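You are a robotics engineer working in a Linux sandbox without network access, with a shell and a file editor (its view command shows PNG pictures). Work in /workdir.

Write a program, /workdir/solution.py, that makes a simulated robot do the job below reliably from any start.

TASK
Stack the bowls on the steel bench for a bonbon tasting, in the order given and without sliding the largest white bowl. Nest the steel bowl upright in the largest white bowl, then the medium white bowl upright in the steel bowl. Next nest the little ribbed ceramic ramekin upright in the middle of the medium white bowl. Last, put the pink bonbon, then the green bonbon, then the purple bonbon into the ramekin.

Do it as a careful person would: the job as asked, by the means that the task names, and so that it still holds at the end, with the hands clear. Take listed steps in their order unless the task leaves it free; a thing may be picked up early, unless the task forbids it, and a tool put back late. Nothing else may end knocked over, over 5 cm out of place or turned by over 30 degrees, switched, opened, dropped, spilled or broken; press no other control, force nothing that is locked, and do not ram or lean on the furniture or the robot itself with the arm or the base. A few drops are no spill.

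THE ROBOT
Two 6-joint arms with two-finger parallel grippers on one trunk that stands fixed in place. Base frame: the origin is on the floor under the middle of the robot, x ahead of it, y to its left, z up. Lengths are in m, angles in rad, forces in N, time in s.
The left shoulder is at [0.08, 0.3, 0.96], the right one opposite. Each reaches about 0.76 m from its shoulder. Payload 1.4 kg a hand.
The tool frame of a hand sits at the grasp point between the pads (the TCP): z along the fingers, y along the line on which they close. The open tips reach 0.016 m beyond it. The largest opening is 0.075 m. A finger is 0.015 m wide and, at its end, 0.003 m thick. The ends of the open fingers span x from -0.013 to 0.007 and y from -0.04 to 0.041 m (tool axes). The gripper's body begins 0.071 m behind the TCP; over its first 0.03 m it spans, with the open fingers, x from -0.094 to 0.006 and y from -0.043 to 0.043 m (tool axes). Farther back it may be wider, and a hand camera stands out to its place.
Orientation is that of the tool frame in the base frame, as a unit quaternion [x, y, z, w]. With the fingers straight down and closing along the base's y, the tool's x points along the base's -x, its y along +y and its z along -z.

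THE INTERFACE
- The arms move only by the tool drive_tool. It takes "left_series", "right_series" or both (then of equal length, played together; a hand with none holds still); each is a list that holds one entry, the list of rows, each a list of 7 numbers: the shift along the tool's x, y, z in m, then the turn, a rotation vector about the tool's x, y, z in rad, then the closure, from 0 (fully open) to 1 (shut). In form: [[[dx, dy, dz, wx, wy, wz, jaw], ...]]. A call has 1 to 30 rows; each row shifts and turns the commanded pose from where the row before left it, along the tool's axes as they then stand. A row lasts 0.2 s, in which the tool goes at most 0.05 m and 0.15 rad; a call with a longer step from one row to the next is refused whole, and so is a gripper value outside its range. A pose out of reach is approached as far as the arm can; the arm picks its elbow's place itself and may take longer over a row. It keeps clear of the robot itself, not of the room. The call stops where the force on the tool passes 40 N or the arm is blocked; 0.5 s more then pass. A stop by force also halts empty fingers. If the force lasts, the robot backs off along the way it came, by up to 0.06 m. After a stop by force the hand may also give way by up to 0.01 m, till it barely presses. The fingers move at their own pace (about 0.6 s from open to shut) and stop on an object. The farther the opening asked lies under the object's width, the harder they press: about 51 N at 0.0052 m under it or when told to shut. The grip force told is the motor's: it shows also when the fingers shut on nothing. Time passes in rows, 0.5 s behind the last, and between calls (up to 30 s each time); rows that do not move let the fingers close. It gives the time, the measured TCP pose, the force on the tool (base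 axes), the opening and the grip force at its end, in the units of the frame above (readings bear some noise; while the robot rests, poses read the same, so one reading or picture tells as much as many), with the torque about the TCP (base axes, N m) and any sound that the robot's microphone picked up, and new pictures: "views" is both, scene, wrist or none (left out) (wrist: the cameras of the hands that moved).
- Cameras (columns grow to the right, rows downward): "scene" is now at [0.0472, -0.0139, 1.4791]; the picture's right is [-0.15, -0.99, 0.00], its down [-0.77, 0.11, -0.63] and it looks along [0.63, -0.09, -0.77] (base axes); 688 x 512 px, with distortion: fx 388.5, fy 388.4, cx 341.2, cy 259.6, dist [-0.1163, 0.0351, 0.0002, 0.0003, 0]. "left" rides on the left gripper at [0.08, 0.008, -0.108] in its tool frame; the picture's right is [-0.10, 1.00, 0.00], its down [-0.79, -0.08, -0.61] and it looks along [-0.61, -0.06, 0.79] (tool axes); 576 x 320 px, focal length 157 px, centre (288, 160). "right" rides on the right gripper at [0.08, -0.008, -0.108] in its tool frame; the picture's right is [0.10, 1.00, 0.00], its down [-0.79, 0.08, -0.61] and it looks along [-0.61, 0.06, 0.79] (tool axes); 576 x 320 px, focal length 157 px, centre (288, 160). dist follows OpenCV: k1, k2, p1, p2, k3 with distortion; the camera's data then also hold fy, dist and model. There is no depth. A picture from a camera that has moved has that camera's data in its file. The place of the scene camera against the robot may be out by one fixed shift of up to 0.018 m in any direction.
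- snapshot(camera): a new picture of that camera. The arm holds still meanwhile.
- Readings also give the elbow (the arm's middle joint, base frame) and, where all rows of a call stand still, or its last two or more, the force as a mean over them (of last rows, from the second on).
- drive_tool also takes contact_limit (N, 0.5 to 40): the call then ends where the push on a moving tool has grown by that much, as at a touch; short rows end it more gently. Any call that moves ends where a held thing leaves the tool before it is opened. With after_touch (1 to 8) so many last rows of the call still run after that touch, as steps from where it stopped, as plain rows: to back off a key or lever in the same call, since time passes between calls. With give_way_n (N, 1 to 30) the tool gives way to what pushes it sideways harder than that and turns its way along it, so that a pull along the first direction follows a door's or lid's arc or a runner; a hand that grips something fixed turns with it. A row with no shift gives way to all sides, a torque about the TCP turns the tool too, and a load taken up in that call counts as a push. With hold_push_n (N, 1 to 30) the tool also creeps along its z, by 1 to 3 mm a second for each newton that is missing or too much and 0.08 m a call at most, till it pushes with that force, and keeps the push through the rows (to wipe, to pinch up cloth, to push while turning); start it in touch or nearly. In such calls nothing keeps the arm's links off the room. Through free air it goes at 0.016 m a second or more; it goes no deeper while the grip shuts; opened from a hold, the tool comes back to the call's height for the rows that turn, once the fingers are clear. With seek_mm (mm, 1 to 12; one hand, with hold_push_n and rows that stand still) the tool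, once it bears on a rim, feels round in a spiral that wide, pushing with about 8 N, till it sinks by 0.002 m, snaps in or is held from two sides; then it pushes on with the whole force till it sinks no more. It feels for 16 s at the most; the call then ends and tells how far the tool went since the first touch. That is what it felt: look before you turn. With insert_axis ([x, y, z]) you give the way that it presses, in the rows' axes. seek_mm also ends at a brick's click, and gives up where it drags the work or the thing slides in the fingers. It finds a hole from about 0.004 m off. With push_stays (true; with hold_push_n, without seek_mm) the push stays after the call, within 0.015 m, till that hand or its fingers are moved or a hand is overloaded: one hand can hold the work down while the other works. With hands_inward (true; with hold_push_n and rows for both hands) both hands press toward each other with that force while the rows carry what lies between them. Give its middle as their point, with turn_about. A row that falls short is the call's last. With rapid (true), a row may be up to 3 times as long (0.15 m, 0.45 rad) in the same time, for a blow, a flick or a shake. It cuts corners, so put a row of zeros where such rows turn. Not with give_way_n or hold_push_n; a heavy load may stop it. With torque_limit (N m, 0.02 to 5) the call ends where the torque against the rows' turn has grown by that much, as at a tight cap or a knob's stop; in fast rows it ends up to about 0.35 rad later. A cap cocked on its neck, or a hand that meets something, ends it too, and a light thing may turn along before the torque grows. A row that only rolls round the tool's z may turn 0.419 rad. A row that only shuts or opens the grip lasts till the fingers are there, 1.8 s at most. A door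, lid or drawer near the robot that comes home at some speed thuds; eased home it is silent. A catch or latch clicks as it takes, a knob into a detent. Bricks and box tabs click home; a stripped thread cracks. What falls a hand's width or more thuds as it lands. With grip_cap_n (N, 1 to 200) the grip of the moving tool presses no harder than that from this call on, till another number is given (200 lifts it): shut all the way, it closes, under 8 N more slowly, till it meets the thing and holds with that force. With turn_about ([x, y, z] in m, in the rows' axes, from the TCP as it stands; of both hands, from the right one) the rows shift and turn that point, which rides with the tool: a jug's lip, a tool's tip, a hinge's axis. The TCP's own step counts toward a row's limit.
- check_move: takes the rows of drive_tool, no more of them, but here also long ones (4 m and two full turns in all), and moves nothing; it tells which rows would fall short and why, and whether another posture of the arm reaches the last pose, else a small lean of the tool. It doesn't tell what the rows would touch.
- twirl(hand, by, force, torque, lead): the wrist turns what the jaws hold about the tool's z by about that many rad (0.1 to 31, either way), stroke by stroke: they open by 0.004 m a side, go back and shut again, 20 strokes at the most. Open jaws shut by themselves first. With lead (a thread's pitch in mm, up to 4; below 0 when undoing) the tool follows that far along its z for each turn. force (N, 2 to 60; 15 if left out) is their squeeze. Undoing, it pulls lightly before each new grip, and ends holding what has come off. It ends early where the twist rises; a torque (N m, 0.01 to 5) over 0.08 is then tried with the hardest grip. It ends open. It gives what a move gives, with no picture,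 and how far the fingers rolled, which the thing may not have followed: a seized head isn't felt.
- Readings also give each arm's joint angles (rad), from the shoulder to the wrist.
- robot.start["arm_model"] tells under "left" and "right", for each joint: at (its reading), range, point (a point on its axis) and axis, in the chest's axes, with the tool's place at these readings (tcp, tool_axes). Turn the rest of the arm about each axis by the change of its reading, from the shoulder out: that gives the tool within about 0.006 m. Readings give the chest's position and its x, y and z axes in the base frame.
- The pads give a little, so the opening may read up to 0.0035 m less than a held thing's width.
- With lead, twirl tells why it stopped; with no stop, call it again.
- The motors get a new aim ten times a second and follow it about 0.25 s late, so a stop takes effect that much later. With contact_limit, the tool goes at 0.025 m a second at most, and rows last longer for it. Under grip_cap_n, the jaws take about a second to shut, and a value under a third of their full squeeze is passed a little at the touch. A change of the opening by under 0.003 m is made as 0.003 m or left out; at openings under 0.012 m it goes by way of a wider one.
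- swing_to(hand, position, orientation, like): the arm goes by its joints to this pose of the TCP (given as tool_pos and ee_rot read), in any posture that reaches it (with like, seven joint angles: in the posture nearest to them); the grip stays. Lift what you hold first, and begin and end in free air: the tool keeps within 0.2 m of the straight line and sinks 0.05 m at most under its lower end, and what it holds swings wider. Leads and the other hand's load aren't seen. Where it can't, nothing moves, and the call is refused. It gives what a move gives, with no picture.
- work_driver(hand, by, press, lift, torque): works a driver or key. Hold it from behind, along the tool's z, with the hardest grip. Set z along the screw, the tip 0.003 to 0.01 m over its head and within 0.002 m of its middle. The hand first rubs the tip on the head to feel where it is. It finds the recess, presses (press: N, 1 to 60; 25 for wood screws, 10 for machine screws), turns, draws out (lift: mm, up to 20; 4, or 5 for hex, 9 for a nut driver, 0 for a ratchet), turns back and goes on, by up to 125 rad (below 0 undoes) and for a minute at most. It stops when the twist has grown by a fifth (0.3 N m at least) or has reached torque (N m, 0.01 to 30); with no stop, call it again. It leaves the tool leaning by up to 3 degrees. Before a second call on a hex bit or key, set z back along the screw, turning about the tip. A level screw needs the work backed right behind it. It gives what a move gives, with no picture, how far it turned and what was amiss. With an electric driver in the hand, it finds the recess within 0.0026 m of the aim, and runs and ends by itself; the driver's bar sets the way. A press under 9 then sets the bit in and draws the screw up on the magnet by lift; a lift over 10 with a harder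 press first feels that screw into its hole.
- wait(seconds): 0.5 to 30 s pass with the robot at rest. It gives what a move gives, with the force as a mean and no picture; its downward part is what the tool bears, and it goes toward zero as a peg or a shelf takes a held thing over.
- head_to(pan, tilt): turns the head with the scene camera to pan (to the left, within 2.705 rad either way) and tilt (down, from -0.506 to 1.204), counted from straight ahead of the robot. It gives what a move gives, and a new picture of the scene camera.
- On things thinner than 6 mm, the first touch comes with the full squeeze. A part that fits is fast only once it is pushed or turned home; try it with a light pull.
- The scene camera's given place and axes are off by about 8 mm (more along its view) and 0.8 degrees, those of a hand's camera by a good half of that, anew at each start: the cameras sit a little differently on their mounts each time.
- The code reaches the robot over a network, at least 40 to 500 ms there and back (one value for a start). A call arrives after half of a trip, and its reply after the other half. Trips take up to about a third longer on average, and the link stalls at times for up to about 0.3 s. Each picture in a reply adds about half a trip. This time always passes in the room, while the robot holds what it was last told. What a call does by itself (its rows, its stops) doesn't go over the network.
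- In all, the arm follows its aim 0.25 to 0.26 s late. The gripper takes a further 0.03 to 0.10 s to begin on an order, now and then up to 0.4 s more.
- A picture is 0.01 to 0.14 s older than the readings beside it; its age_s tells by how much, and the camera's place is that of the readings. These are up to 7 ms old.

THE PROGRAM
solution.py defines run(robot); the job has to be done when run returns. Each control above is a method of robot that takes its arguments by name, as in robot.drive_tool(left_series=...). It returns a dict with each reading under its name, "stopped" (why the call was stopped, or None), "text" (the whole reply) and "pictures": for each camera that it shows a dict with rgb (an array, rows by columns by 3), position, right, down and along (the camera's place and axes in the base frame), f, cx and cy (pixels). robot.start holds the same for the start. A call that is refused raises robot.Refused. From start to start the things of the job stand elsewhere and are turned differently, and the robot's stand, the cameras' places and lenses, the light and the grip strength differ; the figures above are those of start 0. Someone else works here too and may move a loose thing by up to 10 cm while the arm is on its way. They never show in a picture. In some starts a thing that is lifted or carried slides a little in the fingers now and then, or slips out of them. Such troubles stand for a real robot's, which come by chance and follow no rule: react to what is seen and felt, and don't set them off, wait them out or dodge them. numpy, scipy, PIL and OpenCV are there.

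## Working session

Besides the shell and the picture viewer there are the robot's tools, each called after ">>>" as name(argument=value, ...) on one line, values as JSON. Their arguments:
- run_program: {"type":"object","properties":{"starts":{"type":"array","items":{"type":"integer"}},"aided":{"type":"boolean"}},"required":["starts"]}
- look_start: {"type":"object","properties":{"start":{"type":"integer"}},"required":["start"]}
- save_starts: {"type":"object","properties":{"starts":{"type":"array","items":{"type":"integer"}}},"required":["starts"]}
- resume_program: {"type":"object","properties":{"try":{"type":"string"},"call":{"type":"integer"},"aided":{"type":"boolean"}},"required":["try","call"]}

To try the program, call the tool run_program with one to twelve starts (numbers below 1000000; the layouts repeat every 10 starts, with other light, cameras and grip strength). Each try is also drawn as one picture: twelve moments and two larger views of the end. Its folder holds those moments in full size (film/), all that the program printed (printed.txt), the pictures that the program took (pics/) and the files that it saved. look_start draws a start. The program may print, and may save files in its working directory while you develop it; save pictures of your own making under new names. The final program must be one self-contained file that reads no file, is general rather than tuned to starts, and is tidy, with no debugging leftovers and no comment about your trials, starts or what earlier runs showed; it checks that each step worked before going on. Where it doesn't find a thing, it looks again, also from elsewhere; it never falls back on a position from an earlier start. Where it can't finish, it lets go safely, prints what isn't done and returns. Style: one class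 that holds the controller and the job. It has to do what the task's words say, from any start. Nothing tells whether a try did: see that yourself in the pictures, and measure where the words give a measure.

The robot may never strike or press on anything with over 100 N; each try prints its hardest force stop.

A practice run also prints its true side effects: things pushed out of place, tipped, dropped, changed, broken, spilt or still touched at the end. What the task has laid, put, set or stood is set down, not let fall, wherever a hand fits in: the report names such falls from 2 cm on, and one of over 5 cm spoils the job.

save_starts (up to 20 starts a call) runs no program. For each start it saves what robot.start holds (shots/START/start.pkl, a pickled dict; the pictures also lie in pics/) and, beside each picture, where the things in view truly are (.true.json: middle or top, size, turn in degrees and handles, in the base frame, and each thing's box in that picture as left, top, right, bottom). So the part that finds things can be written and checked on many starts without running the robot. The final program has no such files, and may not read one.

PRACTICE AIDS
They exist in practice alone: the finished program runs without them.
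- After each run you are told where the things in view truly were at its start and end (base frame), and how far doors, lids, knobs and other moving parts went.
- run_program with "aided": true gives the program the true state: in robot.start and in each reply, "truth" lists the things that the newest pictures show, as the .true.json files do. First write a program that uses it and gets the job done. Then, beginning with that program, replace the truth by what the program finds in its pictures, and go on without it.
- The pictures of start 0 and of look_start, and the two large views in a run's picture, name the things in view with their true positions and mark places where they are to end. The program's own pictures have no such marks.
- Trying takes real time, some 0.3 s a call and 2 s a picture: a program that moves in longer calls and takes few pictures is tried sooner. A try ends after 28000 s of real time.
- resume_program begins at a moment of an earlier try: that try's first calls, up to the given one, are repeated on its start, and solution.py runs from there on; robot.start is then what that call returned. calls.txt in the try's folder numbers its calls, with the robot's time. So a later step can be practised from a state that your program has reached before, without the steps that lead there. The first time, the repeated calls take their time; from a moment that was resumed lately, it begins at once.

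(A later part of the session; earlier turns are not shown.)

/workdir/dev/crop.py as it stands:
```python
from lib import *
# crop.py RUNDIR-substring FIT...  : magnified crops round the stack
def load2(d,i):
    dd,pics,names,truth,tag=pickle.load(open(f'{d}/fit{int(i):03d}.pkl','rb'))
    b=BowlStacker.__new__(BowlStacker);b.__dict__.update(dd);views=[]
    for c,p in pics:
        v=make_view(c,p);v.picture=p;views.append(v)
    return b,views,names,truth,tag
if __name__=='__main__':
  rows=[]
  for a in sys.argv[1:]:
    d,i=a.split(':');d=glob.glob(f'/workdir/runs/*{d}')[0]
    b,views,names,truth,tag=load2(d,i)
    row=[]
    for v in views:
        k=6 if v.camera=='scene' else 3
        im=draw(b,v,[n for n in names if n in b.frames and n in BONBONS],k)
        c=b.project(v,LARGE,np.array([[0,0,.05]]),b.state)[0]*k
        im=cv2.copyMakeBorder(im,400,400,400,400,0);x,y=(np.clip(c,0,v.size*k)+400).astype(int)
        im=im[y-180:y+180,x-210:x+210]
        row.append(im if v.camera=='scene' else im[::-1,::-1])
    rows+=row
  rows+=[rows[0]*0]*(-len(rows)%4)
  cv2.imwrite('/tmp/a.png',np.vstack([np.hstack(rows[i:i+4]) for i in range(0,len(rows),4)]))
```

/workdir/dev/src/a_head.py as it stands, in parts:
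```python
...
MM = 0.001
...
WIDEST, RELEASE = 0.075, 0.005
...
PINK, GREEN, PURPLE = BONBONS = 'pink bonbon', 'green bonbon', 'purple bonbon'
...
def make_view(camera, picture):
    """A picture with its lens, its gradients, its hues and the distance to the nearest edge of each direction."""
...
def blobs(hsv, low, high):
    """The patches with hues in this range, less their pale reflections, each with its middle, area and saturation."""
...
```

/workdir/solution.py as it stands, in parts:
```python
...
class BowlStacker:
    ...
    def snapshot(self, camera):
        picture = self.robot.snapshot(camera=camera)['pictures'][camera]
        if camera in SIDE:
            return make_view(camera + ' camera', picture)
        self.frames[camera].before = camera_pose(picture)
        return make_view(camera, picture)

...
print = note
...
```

```bash
cd /workdir/dev; sed -n '/TAKE left purple/,$p' ../runs/037_start48/dev.txt | grep -vE "jaws l [23]" | sed -n '1,16p;28,48p' | cut -c1-150; grep -B1 CLOSED ../runs/037_start48/dev.txt | grep -o "fit[0-9]*" | tr '\n' ' '; python fz.py 037_start48:54 037_start48:55 037_start48:64 037_start48:73 037_start48:91 037_start40:52 >/dev/null; python - <<'E'
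import cv2,numpy as np
im=cv2.imread('/tmp/a.png');t=[im[r*375+150:r*375+350,c*420+80:c*420+340] for r in range(2) for c in range(3)]
t=[cv2.resize(np.clip((x.astype(float)-np.percentile(x,5))*255/(np.percentile(x,97)-np.percentile(x,5)),0,255).astype(np.uint8),None,fx=1.6,fy=1.6,interpolation=cv2.INTER_CUBIC) for x in t]
cv2.imwrite('/tmp/a.png',np.vstack([np.hstack(t[:3]),np.hstack(t[3:])]))
E
```

```text
[303   434s] TAKE left purple bonbon pitch 32 gape 0.046 aim 0.0 narrowest 25.5
[304   435s]     jaws l 46.0 -> 45.9 F 0.1 moved [-0.4  0.4 -0.2]
[306   443s]     move l to [579.7 180.3 986.0] miss [0.7 1.6 2.5] 0.2deg lean 0 calls 2 bias [ 3 -8  8 -5  1  5]
[308   443s]   fit53 lar 97/77 ste 80/18x med 91/72 ram 80/- pin 100/- gre 100/- pur 100/100 | pur err [-4.1  1.9  0.0] tilt 0/0 rel [-49.0 254.0 -34.
[310   448s]     move l to [584.5 176.4 946.5] miss [-2.1 -0.1 -1.2] 0.2deg lean 0 calls 2 bias [ 2 -1 -6  1  2  3]
[312   448s]   fit54 lar 97/90 ste 83/- med 84/- ram 80/- pin 100/- gre 100/- pur 100/100 | pur err [-4.4  2.0  0.0] tilt 0/0 rel [-49.0 254.0 -34.0] 
[313   450s]     move l to [587.8 173.3 922.9] miss [0.3 0.9 0.3] 0.3deg lean 0 calls 1 bias [  3   2 -11   6   2   3]
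[314   451s]     move l to [587.8 173.3 911.9] miss [1.4 0.7 3.8] 0.4deg lean 0 calls 1 bias [ 4  3 -7  4  2  3]
[315   453s]     ease, moved [-2.8  0.9 -1.1] bias [ 2.9 10.3 -5.8 13.5  3.6  2.8]
[317   453s]   fit55 lar 97/84 ste 85/- med 86/- ram 77/- pin 100/- gre 100/- pur -/100 | pur err [-4.5  2.0 -0.0] tilt 0/0 rel [-49.0 254.0 -34.0] la
[317   453s]     CLOSED IN along -0.9 side 0.5 up -2.2
[352   492s]     ease, moved [1.1 0.4 6.3] bias [  2.9   1.6 -11.4   5.5   1.9   2.8]
[384   527s]     ease, moved [1.6 0.3 4.7] bias [  2.9   1.6 -11.4   5.5   1.9   2.8]
[385   529s]     PINCHED False 25.2 F 0.2
[386   530s]     ease, moved [0.3 0.1 3.4] bias [ 1.5  0.8 -5.7  2.8  1.0  1.4]
[387   531s]     jaws l 46.0 -> 46.2 F 0.1 moved [0.4 0.1 0.2]
[396   557s]     move l to [582.0 179.1 986.0] miss [-0.0  0.9  1.1] 0.4deg lean 0 calls 2 bias [  2   2 -13   8   0   0]
[398   557s]   fit57 lar 98/66 ste 83/- med 82/81 ram 74/- pin 100/- gre 100/- pur 100/100 | pur err [-3.5  2.1 -0.0] tilt 0/0 rel [-48.0 253.0 -34.0]
[399   560s]     move l to [586.8 175.0 946.5] miss [ 0.3 -0.4 -0.9] 0.5deg lean 0 calls 1 bias [ 2 -4 -2  0  2  2]
[401   560s]   fit58 lar 98/91 ste 84/- med 82/- ram 71/- pin 100/- gre 100/- pur 100/100 | pur err [-3.7  2.3 -0.0] tilt 0/0 rel [-48.0 253.0 -34.0] 
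[402   562s]     move l to [590.2 172.1 922.9] miss [0.2 0.4 0.8] 0.5deg lean 0 calls 1 bias [ 3 -5  2 -3  6  5]
[403   563s]     move l to [590.2 172.1 911.9] miss [-0.1  0.8  1.8] 0.4deg lean 0 calls 1 bias [ 5 -2 -1 -2  9  6]
[404   565s]     ease, moved [ 0.0  1.2 -0.7] bias [3.5 3.3 7.2 4.9 7.7 5.5]
[406   565s]   fit59 lar 97/89 ste 84/- med 86/- ram 74/- pin 100/- gre 100/- pur -/100 | pur err [-3.7  2.5 -0.0] tilt 0/0 rel [-48.0 253.0 -34.0] la
[406   565s]     CLOSED IN along 0.2 side 1.4 up -2.8
[429   590s]     ease, moved [0.7 0.8 0.9] bias [ 3.5 -5.4  1.6 -3.0  6.0  5.5]
[430   592s]     PINCHED True 26.6 F 1.3
[431   593s]     move l to [590.2 175.0 932.4] miss [-0.3  0.4 -1.1] 0.3deg lean 0 calls 1 bias [ 4 -2 -9  5  5  4]
The left hand does not hold the purple bonbon.
[435   598s] GO ON
[440   604s]     ease, moved [ 0.1 -0.8  3.8] bias [ 1.8 -0.8 -4.7  2.4  2.3  1.8]
[441   605s]     let go, moved [0.4 0.4 3.8]
[442   607s]     move l to [585.6 179.6 975.1] miss [-0.0  2.2 -1.7] 0.2deg lean 0 calls 1 bias [  2   3 -10   6   0   0]
[444   615s]     move l to [ 250.0  550.0 1100.0] miss [ 2.5  1.4 -0.3] 0.5deg lean 0 calls 2 bias [ 0 -4 -2  3  1  1]
[445   615s]   fit60 lar 96 ste 86 med 84 ram 80 pin 100 gre 100
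[445   615s]   fit61 lar 96 ste 86 med 86 ram 80 pin 100 gre 100 pur 100 | pur err [-4.0  1.6  0.2] tilt 0/0 rel [-47.0 252.0 -34.0] lar [647.0 -88.0]
[445   615s] TAKE left purple bonbon pitch 32 gape 0.046 aim 0.0 narrowest 21.5
fit5 fit15 fit23 fit31 fit39 fit47 fit55 fit59 fit64 fit69 fit73 fit78 fit83 fit87 fit91 fit99 
```

View /tmp/a.png

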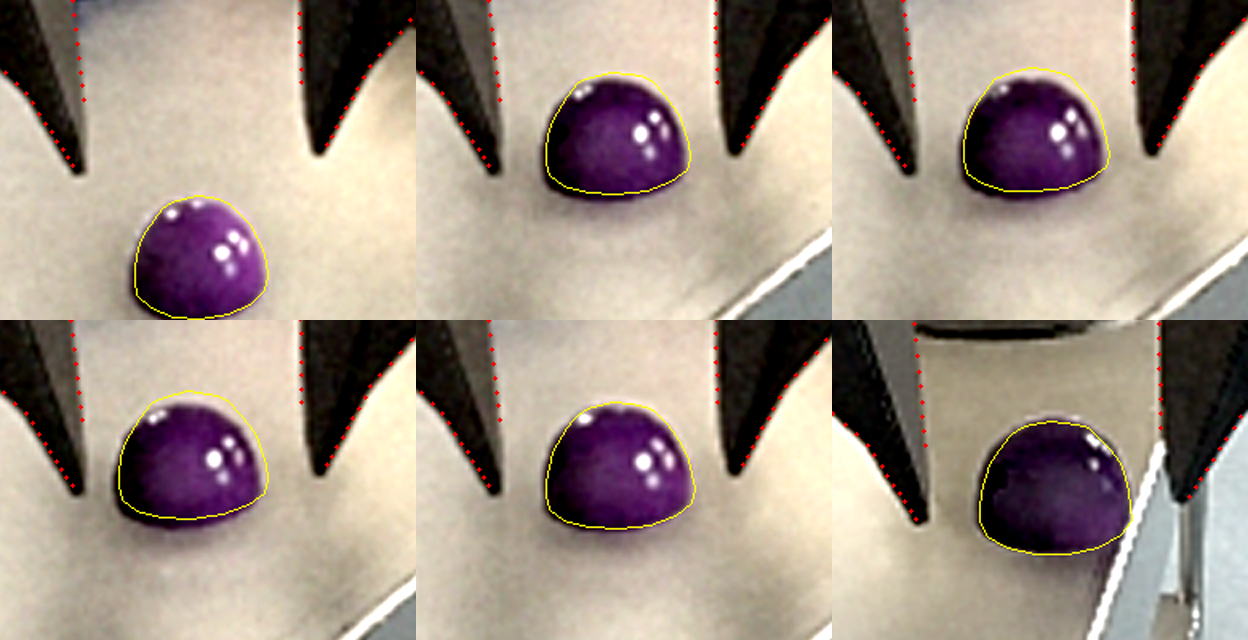

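```bash
cd /workdir/dev; sed -n '455,463p' ../runs/037_start48/calls.txt | cut -c1-140; cat > src/x_press.py <<'E'

def run(robot):
    hand, name = 'left', PURPLE
    r = robot.start if 'left_tool_pos' in robot.start else robot.wait(seconds=0.5)
    closure = 1 - 0.046 / WIDEST
    def show(tag, r):
        v = make_view('c', robot.snapshot(camera=hand)['pictures'][hand]); b = max(v.blobs[name], key=lambda b: b.area)
        print(tag, np.round(np.array(r[hand + '_tool_pos']) * 1e3, 1), r[hand + '_ft_force'], 'px', b.middle.round(2), round(b.area))
    show('start', r)
    for dz in [-3] * 6 + [3] * 9 + [-3] * 8:
        R = Rotation.from_quat(r[hand + '_ee_rot']).as_matrix()
        r = robot.drive_tool(views='none', **{hand + '_series': [[[*(R.T @ Z * dz * MM).tolist(), 0, 0, 0, closure], [0] * 6 + [closure]]]})
        show(dz, r)
E
cat src/a_head.py src/x_press.py > ../solution.py
```

```text
455 635.2 s drive_tool
456 636.4 s drive_tool
457 637.5 s drive_tool
458 638.8 s drive_tool
459 639.9 s drive_tool
460 640.1 s snapshot
461 640.6 s snapshot
462 642.1 s drive_tool
463 643.2 s drive_tool
```

>>> resume_program(try="037_start48", call=459, aided=true)

```text
start 48: the program ran to its end; ended at 675 s after 47 calls; force stops 0; side effects: none; picture: runs/038_start48/film.png
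truly, at the start (base frame, m): mixing bowl middle [0.722, -0.327, 0.938], turned -11.0 degrees; mixing bowl middle [0.647, -0.088, 0.943], turned 173.0 degrees; weighing bowl middle [0.713, 0.152, 0.935], turned -87.0 degrees; ramekin middle [0.682, 0.343, 0.923], turned 148.0 degrees; heart bonbon middle [0.562, -0.251, 0.907], turned -98.0 degrees; pointed bonbon middle [0.568, 0.348, 0.912], turned -4.0 degrees; domed bonbon middle [0.598, 0.166, 0.909], turned -124.0 degrees; round bonbon middle [0.65, 0.48, 0.91], turned 0.0 degrees
truly, at the end (base frame, m): mixing bowl middle [0.65, -0.09, 0.945], turned 3.0 degrees; mixing bowl middle [0.647, -0.088, 0.943], turned 173.0 degrees; weighing bowl middle [0.651, -0.085, 0.949], turned -109.0 degrees; ramekin middle [0.651, -0.084, 0.944], turned 129.0 degrees; heart bonbon middle [0.658, -0.066, 0.936], turned -114.0 degrees; pointed bonbon middle [0.662, -0.097, 0.948], turned -115.0 degrees; domed bonbon middle [0.6, 0.164, 0.909], turned -122.0 degrees; open gift box middle [0.89, 0.23, 0.916], turned -90.0 degrees; bar mould middle [0.88, 0.0, 0.912], turned -90.0 degrees; domed bonbon middle [0.879, 0.385, 0.913], turned -100.0 degrees; domed bonbon middle [0.878, 0.447, 0.913], turned -105.0 degrees; square bonbon middle [0.939, 0.386, 0.912], turned -102.0 degrees; bar mould middle [1.0, 0.0, 0.912], turned -90.0 degrees; open gift box middle [1.03, 0.23, 0.916], turned -90.0 degrees; domed bonbon middle [0.876, 0.511, 0.913], turned -92.0 degrees; square bonbon middle [0.939, 0.449, 0.912], turned -89.0 degrees
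start [593.7 164.5 922.7] [3.5, -0.9, 1.7] px [289.39 149.42] 502
-3 [592.9 163.8 922.3] [-3.6, 0.4, 0.6] px [289.2  149.45] 503
-3 [593.1 163.8 922.3] [4.0, -0.7, 4.8] px [289.34 149.3 ] 499
-3 [593.2 163.6 922.2] [5.8, -1.3, 5.5] px [289.3 149.4] 496
-3 [593.2 163.4 922. ] [7.2, -0.7, 7.9] px [289.25 149.26] 497
-3 [593.2 163.5 921.8] [6.8, -0.7, 8.1] px [289.33 149.2 ] 496
-3 [593.1 163.4 921.7] [4.0, -0.2, 7.2] px [289.33 149.23] 499
3 [592.9 163.4 921.7] [-3.5, 2.1, 4.5] px [289.3  149.22] 503
3 [592.9 163.8 921.8] [-5.9, 1.3, 2.2] px [289.19 149.24] 501
3 [592.1 163.7 922. ] [-9.6, 3.0, 0.5] px [289.76 149.36] 500
3 [590.9 164.4 921.9] [-8.8, 1.6, -0.9] px [290.58 149.93] 477
3 [590.9 164.4 922.1] [-5.8, 1.7, -0.3] px [290.44 150.02] 481
3 [589.6 164.3 922.7] [-10.2, 2.0, -1.9] px [290.98 150.14] 466
3 [590.  164.4 924.9] [-7.5, 2.5, -1.0] px [290.87 148.13] 470
3 [590.2 164.1 926.8] [-7.1, 1.5, -1.7] px [290.53 146.38] 476
3 [589.7 164.2 929. ] [-6.8, 1.2, -1.6] px [290.6 144.6] 467
-3 [589.8 164.2 928.8] [-4.6, 1.4, 0.7] px [290.55 144.83] 462
-3 [590.9 164.2 927.5] [1.1, -1.0, 2.0] px [290.45 145.58] 478
-3 [590.4 163.7 922.8] [1.7, 0.4, 1.0] px [291.41 150.16] 482
-3 [590.3 164.  922.4] [3.8, -0.8, 3.3] px [291.43 150.71] 466
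-3 [590.4 164.1 922.2] [6.4, -0.8, 6.0] px [291.49 150.54] 475
-3 [590.3 164.1 922. ] [4.4, -0.3, 5.9] px [291.63 150.62] 476
-3 [590.3 164.1 921.9] [6.6, -0.3, 6.8] px [291.7  150.24] 469
-3 [590.6 164.  921.5] [7.0, 0.1, 8.5] px [291.52 150.47] 478
```

```bash
cd /workdir/dev; ls; cat build.sh; wc -l src/*; cat src/a_head.py
```

```text
an1.py
an2.py
bl.py
build.sh
cal.py
cal2.py
capscan.py
carry.py
chk.py
cl.py
cl2.py
closings.pkl
col.py
crop.py
crop2.py
crop3.py
crop4.py
decoy.py
e1.py
e11.py
e12.py
e13.py
e14.py
e15.py
ed.py
fing.py
fric.py
fz.py
ga.py
gf.py
gf2.py
gg.py
grips.py
held.py
hf.py
ho.py
inhand.py
jw.py
k.py
kin.py
lib.py
look.py
m2.py
mine.py
near.py
ov.py
ov2.pkl
ov2.py
ov3.py
pin.py
prof.py
prof2.py
prof3.py
prof4.py
reg.pkl
reg.py
res4.pkl
rim.py
rp.py
rp1.py
show.py
slog.py
src
src_v1
src_v2
src_v3
src_v4
src_v5
src_v6
src_v7
study.py
summ.py
t_plan.py
t_survey.py
tz.py
vis.py
win.py
zoom.py
zr.py
#!/bin/bash
cd /workdir/dev
if [ "$1" = clean ]; then cat src/a_head.py src/b_see.py src/c_act.py > ../solution.py; else cat src/a_head.py src/b_see.py src/c_act.py src/d_dev.py > ../solution.py; fi
python -m py_compile ../solution.py && wc -l ../solution.py; rm -rf ../__pycache__
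   437 src/a_head.py
   419 src/b_see.py
   548 src/c_act.py
    87 src/d_dev.py
    69 src/x_exp.py
    61 src/x_exp10.py
    63 src/x_exp11.py
    47 src/x_exp2.py
    62 src/x_exp3.py
    53 src/x_exp4.py
    57 src/x_exp5.py
    59 src/x_exp6.py
    52 src/x_exp7.py
    62 src/x_exp8.py
    70 src/x_exp9.py
    16 src/x_jaw1.py
    13 src/x_press.py
  2175 total
"""Nests a steel bowl, a white bowl and a ramekin in a large bowl, then lays three bonbons in the ramekin.

One Kalman filter holds the places of the things together with the errors of the arms and cameras; each look fits the
things' outlines to the pictures. Grips are planned on a height map of the bench, and the soft joints are servoed to
their aims with their friction and load allowed for.
"""
from collections import Counter
from functools import partial
from types import SimpleNamespace

import cv2
import numpy as np
from scipy.ndimage import maximum_filter, maximum_filter1d
from scipy.spatial.transform import Rotation

X, Y, Z = np.eye(3)
ZERO = np.zeros(3)
MM = 0.001
BENCH = 0.9
MAP_SIZE = np.array([1200, 2200])
SIDE = {'left': 1, 'right': -1}
OTHER = {'left': 'right', 'right': 'left'}
TRIES = 12
CLIMB = 1.5  # how steeply a load rises ahead of what is in its way
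DETOUR = 4  # the cost of passing a thing on to the other hand
MARGINS = 0.003, 0.007  # the least and the wished gap between the hand and the things
BOWL_REACH, BONBON_REACH = 0.77, 0.72  # how far from an arm's base these things can stand and still be taken

# Ways to take a thing where room is short: the extra cost, the opening, and how far the fingers stay behind their aim.
BOWL_TAKES = (0, 0.032, 0), (3, 0.018, 0)
BONBON_TAKES = (0, 0.046, 0), (3, 0.039, 0), (12, 0.039, 0.004)

# The arm: link lengths, the TCP in the last joint's axes, and for each joint the range used, its dead band and how far
# it gives per N m. Near full stretch, STRETCH is a change of the joints that hardly moves the hand.
UPPER_ARM, FOREARM, WRIST, ELBOW_OFFSET = 0.264, 0.2523, 0.074, 0.24
TCP = np.array([0.044, 0, 0.1663])
LIMITS = np.array([[-2.4, 2.4], [-1.45, 1.98], [0.61, 2.95], [-1.46, 1.46], [0.12, 3.02], [-1.98, 1.98]])
DEAD_BAND = np.array([3, 12, 5, 4, 3.5, 2]) * 0.001
SOFTNESS = np.array([0.0125, 0.0125, 0.0125, 0.067, 0.067, 0.067])
STRETCH = np.array([0, 1, -2, 1, 0, 0])
MOST_BIAS = 0.06

# The hand, in tool axes: the lowest corner of a slanted finger and the edges that the hand's camera sees of one finger.
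WIDEST, RELEASE = 0.075, 0.005
LIGHT_GRIP = 1.15
CORNER = np.array([0.005, 0, 0.0135])
FINGER_EDGES = (
    np.array([(6, 1.4, 10.3), (6.3, 6.1, -15.2), (5.8, 15.5, -36.1), (6.6, 21.2, -52.2)]) * MM,
    np.array([(-10.6, 0, 12.3), (-27.8, 0, -12.3), (-46.7, 0, -41.5)]) * MM,
)


def shape(profile, wall=0, floor=0, pinch=29, bite=0, play=0, hue=None, narrowest=0, aim=0, lean=90):
    """A round thing, given in mm and degrees: its outer (radius, height) from the top down and the width at which the
    fingers take it. Of a bowl also its wall and floor, how deep it is taken and how far off the middle it may be
    nested. Of a bonbon its range of hues, the narrowest good grip, how far before its middle the fingers come down,
    and the lean beyond which they meet too little of its low flanks."""
    profile = np.array(profile) * MM
    takes, weight = (BONBON_TAKES, 0.1) if hue else (BOWL_TAKES, 2.0)
    return SimpleNamespace(profile=profile, radius=profile[:, 0].max(), height=profile[0, 1], foot=profile[-1, 0],
                           wall=wall * MM, floor=floor * MM, pinch=pinch * MM, bite=bite * MM, play=play * MM, hue=hue,
                           narrowest=narrowest * MM, aim=aim * MM, lean=np.radians(lean), takes=takes, weight=weight)


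LARGE, STEEL, MEDIUM, RAMEKIN = BOWLS = 'large white bowl', 'steel bowl', 'medium white bowl', 'ramekin'
PINK, GREEN, PURPLE = BONBONS = 'pink bonbon', 'green bonbon', 'purple bonbon'
SHAPES = {
    LARGE: shape([(99.6, 86), (95.3, 64.5), (89.5, 43), (84.6, 30.1), (73.5, 17.2), (60.7, 6.9), (52, 0)],
                 wall=3, floor=7),
    STEEL: shape([(85, 75), (80.4, 57), (75.8, 38), (71.6, 26.6), (62.2, 15.2), (46.2, 6.1), (42, 0)],
                 wall=2, floor=6.5, pinch=4.5, bite=14, play=4.5),
    MEDIUM: shape([(74.8, 71.5), (71.9, 53.2), (67.5, 35.5), (63.6, 24.8), (54.6, 14.2), (40, 5.7), (37, 0)],
                  wall=3, floor=7.5, pinch=5, bite=13, play=3.5),
    RAMEKIN: shape([(45, 46), (44, 20), (43, 0)], wall=4, floor=8, pinch=8, bite=13, play=2.5),
    PINK: shape([(14, 15), (14.5, 14), (14.5, 0)], hue=(327, 371), narrowest=21.5, aim=-1),
    GREEN: shape([(0.5, 24), (15.2, 6), (15.2, 0)], hue=(68, 132), narrowest=25.5, aim=3, lean=44),
    PURPLE: shape([(0.1, 19), (4.7, 18), (8.4, 15.6), (12.4, 10), (14.1, 5), (14.6, 0)],
                  hue=(260, 314), narrowest=25.5, aim=2.3, lean=30),
}
STRAY_HUE = 24, 56
STEPS = {STEEL: LARGE, MEDIUM: STEEL, RAMEKIN: MEDIUM, PINK: RAMEKIN, GREEN: RAMEKIN, PURPLE: RAMEKIN}


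# Geometry. Poses are 4 x 4 matrices; these functions also take stacks of them.

def unit(v):
    return v / np.maximum(np.linalg.norm(v, axis=-1, keepdims=True), 1e-12)


def rigid(turn=ZERO, shift=ZERO):
    """The pose with this rotation vector and this origin."""
    turn, shift = np.broadcast_arrays(np.asarray(turn, float), np.asarray(shift, float))
    pose = np.zeros(turn.shape[:-1] + (4, 4))
    pose[..., :3, :3] = Rotation.from_rotvec(turn.reshape(-1, 3).copy()).as_matrix().reshape(turn.shape + (3,))
    pose[..., :3, 3] = shift
    pose[..., 3, 3] = 1
    return pose


def along(axis, amount):
    return np.multiply.outer(amount, axis)


def from_axes(x, y, z, origin):
    pose = np.eye(4)
    pose[:3] = np.array([x, y, z, origin], float).T
    pose[:3, :3] = Rotation.from_matrix(pose[:3, :3]).as_matrix()
    return pose


def inverse(pose):
    result = np.swapaxes(pose, -1, -2).copy()
    result[..., :3, 3] = -(result[..., :3, :3] @ pose[..., :3, 3:])[..., 0]
    result[..., 3, :3] = 0
    return result


def apply(pose, points):
    return points @ np.swapaxes(pose[..., :3, :3], -1, -2) + pose[..., None, :3, 3]


def turned(pose, turn, pivot):
    """The pose after a turn about a point, both in base axes."""
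    return rigid(turn, pivot) @ rigid(shift=-pivot) @ pose


def raised(pose, height):
    return rigid(shift=along(Z, height)) @ pose


def backed_off(pose, distance):
    """A hand's pose after drawing up and back within the plane between its fingers."""
    return pose @ rigid(shift=distance * unit(unit(pose[2, :3] * [1, 0, 1]) - 0.4 * Z))


def difference(a, b):
    """The turn and the shift that lead from pose a to pose b, in a's axes."""
    step = inverse(a) @ b
    return Rotation.from_matrix(step[:3, :3]).as_rotvec(), step[:3, 3]


def between(a, b, step=0.025):
    """Poses along the straight way from a to b, without a."""
    turn, shift = difference(a, b)
    count = int(max(np.linalg.norm(shift) / step, np.linalg.norm(turn) / 0.14)) + 1
    part = np.arange(1, count + 1) / count
    return a @ rigid(along(turn, part), along(shift, part))


def ring(radius, height, angles):
    radius, height, angles = np.broadcast_arrays(radius, height, angles)
    return np.stack([radius * np.cos(angles), radius * np.sin(angles), height], -1)


def circle(count):
    return np.arange(count) * 2 * np.pi / count


def derivative(function, point):
    """A function's value and its slope along each of the point's entries."""
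    values = function(point + np.vstack([np.zeros(len(point)), 1e-5 * np.eye(len(point))]))
    return values[0], np.moveaxis(values[1:] - values[0], 0, -1) / 1e-5


def cell(points):
    """The row and the column of the height map over these points."""
    index = np.clip(np.rint(points[..., :2] / MM).astype(int) + [0, MAP_SIZE[1] // 2], 0, MAP_SIZE - 1)
    return index[..., 0], index[..., 1]


def clearing_rise(poses, points, relief):
    """How far each pose has to be raised for these points to clear the height map."""
    parts = (apply(part, points) for part in np.array_split(poses, len(poses) // 1000 + 1))
    return np.concatenate([(relief[cell(part)] - part[..., 2]).max(-1) for part in parts])


# The arm and the hand.

def arm_base(hand):
    return np.array([0.06, 0.3 * SIDE[hand], 0.96])


def span(hand, points):
    return np.linalg.norm(points[..., :2] - arm_base(hand)[:2], axis=-1)


def within_reach(points, reach):
    return (np.minimum(span('left', points), span('right', points)) < reach) & (points[..., 0] > 0.4)


def outward(hand, point):
    """The level direction from an arm's base to a point."""
    return unit((point - arm_base(hand)) * [1, 1, 0])


def heading(hand, point):
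    return np.arctan2(*outward(hand, point)[1::-1])


def arm_frames(hand, q):
    """The frames of shoulder, elbow, wrist, last joint and TCP at these joint angles."""
    side = SIDE[hand]
    yaw, lift, bend, pitch, swivel, roll = np.moveaxis(q, -1, 0)
    shoulder = rigid(along(Z, -side * yaw), arm_base(hand)) @ rigid(along(Y, lift), 0.02 * X)
    elbow = shoulder @ rigid(along(Y, bend - ELBOW_OFFSET), UPPER_ARM * Z)
    wrist = elbow @ rigid(along(Y, pitch + ELBOW_OFFSET), FOREARM * Z)
    last = wrist @ rigid(along(X, side * (np.pi / 2 - swivel)), WRIST * Z) @ rigid(along(Z, -side * roll))
    return shoulder, elbow, wrist, last, last @ rigid(shift=TCP)


def arm_joints(hand, pose):
    """The joint angles for a TCP pose; out of reach, the elbow's angle comes out below its range."""
    side, axes = SIDE[hand], pose[..., :3, :3]
    last = pose[..., :3, 3] - axes @ TCP - arm_base(hand)
    yaw = np.arctan2(last[..., 1], last[..., 0])
    cos, sin = np.cos(yaw)[..., None], np.sin(yaw)[..., None]
    ahead = cos * axes[..., 0, :] + sin * axes[..., 1, :]
    across = cos * axes[..., 1, :] - sin * axes[..., 0, :]
    lean = (np.arctan2(ahead[..., 2], axes[..., 2, 2]) + 1) % (2 * np.pi) - 1
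    out = np.hypot(last[..., 0], last[..., 1]) - WRIST * np.sin(lean) - 0.02
    up = last[..., 2] - WRIST * np.cos(lean)
    stretch = (out ** 2 + up ** 2 - UPPER_ARM ** 2 - FOREARM ** 2) / (2 * UPPER_ARM * FOREARM)
    bend = np.where(stretch > 1, 1 - stretch, np.arccos(np.clip(stretch, -1, 1)))
    lift = np.arctan2(out, up) - np.arctan2(FOREARM * np.sin(bend), UPPER_ARM + FOREARM * np.cos(bend))
    swivel = np.pi / 2 + side * np.arcsin(np.clip(across[..., 2], -1, 1))
    roll = -side * np.arctan2(across[..., 0], across[..., 1])
    return np.stack([-side * yaw, lift, bend + ELBOW_OFFSET, lean - lift - bend - ELBOW_OFFSET, swivel, roll], -1)


def pointing(position, yaw, pitch):
    """A TCP pose whose fingers lean out from straight down by pitch, toward this yaw, and close level."""
    return rigid(yaw * Z, position) @ rigid((np.pi - pitch) * Y)


def parking_pose(hand):
    return pointing([0.25, 0.55 * SIDE[hand], 1.1], SIDE[hand] * np.pi / 4, np.pi / 6)


def finger_points(opening):
    """Points on the faces of both fingers, closest together near the tips."""
    z = np.array([16, 12, 8, 4, 0, -4, -8, -12, -16, -21, -26, -31, -36, -42, -48, -55, -62, -71]) * MM
    thickness = np.interp(-z, np.array([-16, 15, 36, 52]) * MM, np.array([2.5, 6, 15.5, 21]) * MM)
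    under = np.minimum(0.007, CORNER.sum() - z)
    upper = -np.interp(-z, np.array([-16, 10, 22, 34, 42, 50]) * MM, np.array([8, 27, 42, 60, 75, 94]) * MM)
    faces = (0, 0), (0, 0.5), (0, 1), (0.2, 1), (0.45, 1), (0.7, 1), (1, 1), (1, 0), (0.5, 0)
    one = np.vstack([np.c_[under + a * (upper - under), opening / 2 + b * thickness, z] for a, b in faces])
    return np.vstack([one, one * [1, -1, 1]])


def camera_stalk(hand):
    """Points along the stalk of a hand's camera; the last is the middle of the camera's body."""
    return np.linspace([-0.015, 0, -0.125], [0.087, 0.009 * SIDE[hand], -0.117], 11)


def hand_points(hand, opening):
    """Points on the fingers, around the underside of the gripper's body and around its camera."""
    body = [(x, y, z) for x in (0.01, -0.04) for y in np.linspace(-0.05, 0.05, 7) for z in (-0.07, -0.087, -0.104)]
    stalk = camera_stalk(hand)[:, None] + ring(0.01, [0.008, -0.008] * 2, circle(4))
    ball = np.vstack([ring(np.cos(a), np.sin(a), circle(8)) for a in np.linspace(-1.2, 1.2, 5)])
    return np.vstack([finger_points(opening), body, camera_stalk(hand)[-1] + 0.023 * ball, stalk.reshape(-1, 3)])


# The things.

def skin(thing):
    """Points on a thing's outside."""
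    radii, heights = thing.profile[::-1].T
    return np.vstack([ring(np.interp(height, heights, radii), height, circle(16 if thing.hue else 36))
                      for height in np.linspace(0, thing.height, 7)])


def grips_on(thing):
    """The hand's poses, in the thing's axes, for taking a bowl by the side of its rim or a bonbon by its flanks, and
    their costs."""
    if thing.hue:
        down, corner, senses = -Z, 0.003 * Z - thing.aim * Y, (1,)
    else:
        (radius, height), (lower_radius, lower_height) = thing.profile[:2]
        down, senses = unit(np.array([lower_radius - radius, 0, lower_height - height])), (1, -1)
        corner = np.array([radius - thing.wall / 2, 0, height]) + thing.bite * down
    poses, costs = [], []
    for pitch in np.radians(np.arange(24 if thing.hue else 28, 65, 4)):
        cos, sin = np.cos(pitch), np.sin(pitch)
        overhang = thing.bite * sin / cos - min(thing.bite * cos / sin, 0.015 * cos)
        for sense in senses:
            x, z = sin * down - cos * sense * Y, cos * down + sin * sense * Y
            poses.append(from_axes(x, np.cross(z, x), z, corner + 0.4 * overhang * sense * Y) @ rigid(shift=-CORNER))
            costs.append((max(pitch - thing.lean, 0) / 0.09) ** 2)
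    return np.array(poses), np.array(costs)


def outline(thing, eye, step):
    """Points and tangents of a thing's silhouette and a bowl's rim as seen from the eye, all in the thing's axes."""
    profile, facing = thing.profile, np.arctan2(eye[1], eye[0])
    slope = np.diff(profile[:, 0]) / np.diff(profile[:, 1])
    grazing = np.arccos(np.clip((profile[:-1, 0] + slope * (eye[2] - profile[:-1, 1])) / np.hypot(*eye[:2]), -1, 1))
    curves = []
    if thing.wall:
        from_above = eye[2] > thing.height + 0.004
        angles = np.linspace(-1, 1, 61) * (np.pi if from_above else grazing[0])
        inner_edge = np.clip(2 * np.cos(angles) + 0.5, 0, 1) * from_above
        curves.append(ring(thing.radius - thing.wall * inner_edge, thing.height, facing + angles))
    corners = np.array([(angle, *profile[i + end]) for i, angle in enumerate(grazing) for end in (0, 1)])
    grazed = np.flatnonzero(np.sin(corners[:, 0]) > 1e-6)
    if len(grazed):
        corners = corners[max(grazed[0] - 1, 0):grazed[-1] + 2]
        place = np.linspace(0, len(corners) - 1, 8 * len(corners))
        angle, radius, height = (np.interp(place, np.arange(len(corners)), column) for column in corners.T)
        curves += [ring(radius, height, facing + sense * angle) for sense in (1, -1)]
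    points, tangents = sample(curves, step)
    clear_of_shadow = points[:, 2] > 0.11 * thing.height
    return points[clear_of_shadow], tangents[clear_of_shadow]


def sample(curves, step):
    """Evenly spaced points on some polylines, and the tangents there."""
    points, tangents = [np.zeros((0, 3))], [np.zeros((0, 3))]
    for curve in curves:
        length = np.r_[0, np.cumsum(np.linalg.norm(np.diff(curve, axis=0), axis=1))]
        place = np.arange(step / 2, length[-1], step)
        behind, here, ahead = (np.stack([np.interp(place + shift, length, column) for column in curve.T], -1)
                               for shift in (-MM, 0, MM))
        points.append(here)
        tangents.append(unit(ahead - behind))
    return np.vstack(points), np.vstack(tangents)


def behind_wall(thing, points, eye):
    """Which points a bowl hides from the eye, all in the bowl's axes."""
    sight = unit(eye - points)
    nearest = -((points - Z * thing.height / 2) * sight).sum(1)
    reach = np.maximum(nearest[:, None] + np.linspace(-1.15, 1.15, 40) * thing.radius, 0)
    ray = points[:, None] + np.minimum(reach, np.linalg.norm(eye - points, axis=1)[:, None])[..., None] * sight[:, None]
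    wall = np.interp(ray[..., 2], thing.profile[::-1, 1], thing.profile[::-1, 0], left=0)
    inside = np.hypot(ray[..., 0], ray[..., 1]) < wall
    below_rim = ray[:, 1:, 2] + ray[:, :-1, 2] < 2 * thing.height + 0.002
    return ((inside[:, 1:] != inside[:, :-1]) & below_rim).any(1)


def top_heights(thing, margin):
    """The height of a thing's upper surface at each mm from its axis, widened by the margin."""
    radius, (outer, height) = np.arange(0, thing.radius + margin + 2 * MM, MM), thing.profile.T
    if thing.hue:
        top = np.interp(radius, outer[:-1], height[:-1])
    else:
        top = np.maximum(np.interp(radius, outer[::-1] - thing.wall, height[::-1]), thing.floor)
    top[radius > thing.radius] = -1
    return maximum_filter1d(top, 2 * round(margin / MM) + 1)


# The pictures.

def make_view(camera, picture):
    """A picture with its lens, its gradients, its hues and the distance to the nearest edge of each direction."""
    rgb = picture['rgb'].astype(np.float32)
    soft = cv2.GaussianBlur(16 * np.sqrt(rgb + 8), (0, 0), 0.8)
    dx, dy = cv2.Sobel(soft, -1, 1, 0) / 8, cv2.Sobel(soft, -1, 0, 1) / 8
    xx, yy, xy = (dx * dx).mean(-1), (dy * dy).mean(-1), (dx * dy).mean(-1)
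    strength, normal = np.sqrt(xx + yy), np.arctan2(2 * xy, xx - yy) / 2
    grain = max(np.percentile(strength, 30), 0.25)
    edges = cv2.Canny(*((40 * strength * part(normal)).astype(np.int16) for part in (np.cos, np.sin)),
                      80 * grain, 160 * grain, L2gradient=True) > 0
    distance = [cv2.distanceTransform((~edges | (np.abs(np.sin(normal - angle)) > 0.34)).astype(np.uint8),
                                      cv2.DIST_L2, 3) for angle in circle(12) / 2]
    grey = rgb.mean(-1)
    light = (grey >= np.percentile(grey, 50)) & (rgb.max(-1) < 250)
    white = np.median(rgb[light] / grey[light][:, None], axis=0) if light.any() else np.ones(3, np.float32)
    hsv = cv2.cvtColor(cv2.GaussianBlur(rgb, (0, 0), 0.7) / white / 255, cv2.COLOR_RGB2HSV)
    patches = {name: blobs(hsv, *SHAPES[name].hue) for name in BONBONS}
    patches[PINK] = [blob for blob in patches[PINK] if blob.saturation < 0.5]
    return SimpleNamespace(
        camera=camera, size=np.array(rgb.shape[1::-1]), dx=dx, dy=dy, grain=grain, distance=np.array(distance),
        hsv=hsv, blobs=patches,
        focal=np.array([picture['f'], picture.get('fy', picture['f'])]),
        centre=np.array([picture['cx'], picture['cy']]), dist=np.array(picture.get('dist', np.zeros(5)), float))


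def camera_pose(picture):
    return from_axes(picture['right'], picture['down'], picture['along'], picture['position'])


def to_pixels(view, points):
    flat = points[..., :2] / np.maximum(points[..., 2:], MM)
    square = np.minimum(flat[..., :1] ** 2 + flat[..., 1:] ** 2, 3)
    return flat * (1 + view.dist[0] * square + view.dist[1] * square ** 2) * view.focal + view.centre


def to_ray(view, pixel):
    flat = cv2.undistortPoints(((pixel - view.centre) / view.focal).reshape(1, 1, 2), np.eye(3), view.dist)
    return np.r_[flat.ravel(), 1]


def edge_distance(view, pixels, normals):
    """How far each pixel lies from an edge with about this normal."""
    direction = np.rint(np.arctan2(normals[..., 1], normals[..., 0]) * 12 / np.pi).astype(int) % 12
    index = np.clip(np.rint(pixels).astype(int), 0, view.size - 1)
    return view.distance[direction, index[..., 1], index[..., 0]]


def nearest_edges(view, pixels, normals, reach):
    """For each pixel the offset along its normal to the best edge within reach, and that edge's clarity (0 to 1)."""
    offsets = np.arange(-reach, reach + 0.1, 0.5)
    line = (pixels[:, None] + offsets[:, None] * normals[:, None]).astype(np.float32)
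    dx, dy = (cv2.remap(image, line[..., 0], line[..., 1], cv2.INTER_CUBIC) for image in (view.dx, view.dy))
    nx, ny = normals.T[:, :, None, None]
    across, lengthwise = (np.sqrt((part ** 2).mean(-1)) for part in (dx * nx + dy * ny, dx * ny - dy * nx))
    before, here, after = across[:, :-2], across[:, 1:-1], across[:, 2:]
    clarity = np.maximum(across - 1.5 * lengthwise - view.grain, 0)[:, 1:-1] * (here >= np.maximum(before, after))
    best = np.arange(len(pixels)), np.argmax(np.sqrt(clarity) * np.exp(-(offsets[1:-1] / reach) ** 2 * 2), axis=1)
    fine = 0.25 * (before - after)[best] / np.minimum((before + after - 2 * here)[best], -1e-6)
    return offsets[1:-1][best[1]] + np.clip(fine, -0.5, 0.5), clarity[best] / (clarity[best] + 3 * view.grain)


def patch(pixels):
    """The middle and the area of the hull of some pixels."""
    moments = cv2.moments(cv2.convexHull(pixels.astype(np.float32)))
    if moments['m00'] < 1:
        return pixels.mean(0), 1.0
    return np.array([moments['m10'], moments['m01']]) / moments['m00'], moments['m00']


def blobs(hsv, low, high):
    """The patches with hues in this range, less their pale reflections, each with its middle, area and saturation."""
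    hues, saturation, value = np.moveaxis(hsv, -1, 0)
    mask = ((hues - low) % 360 < high - low) & (saturation > 0.19) & (saturation * value > 0.018)
    mask = cv2.morphologyEx(mask.astype(np.uint8), cv2.MORPH_OPEN, np.ones((3, 3), np.uint8))
    count, labels, boxes, _ = cv2.connectedComponentsWithStats(mask)
    found = []
    for label in range(1, count):
        left, top, width, height, size = boxes[label]
        if size >= 12:
            box = np.s_[top:top + height, left:left + width]
            own = labels[box] == label
            typical = np.median(saturation[box][own])
            middle, area = patch(np.argwhere(own & (saturation[box] > 0.78 * typical))[:, ::-1] + [left, top])
            found.append(SimpleNamespace(middle=middle, area=area + 2 * area ** 0.5, saturation=typical))
    return found
```

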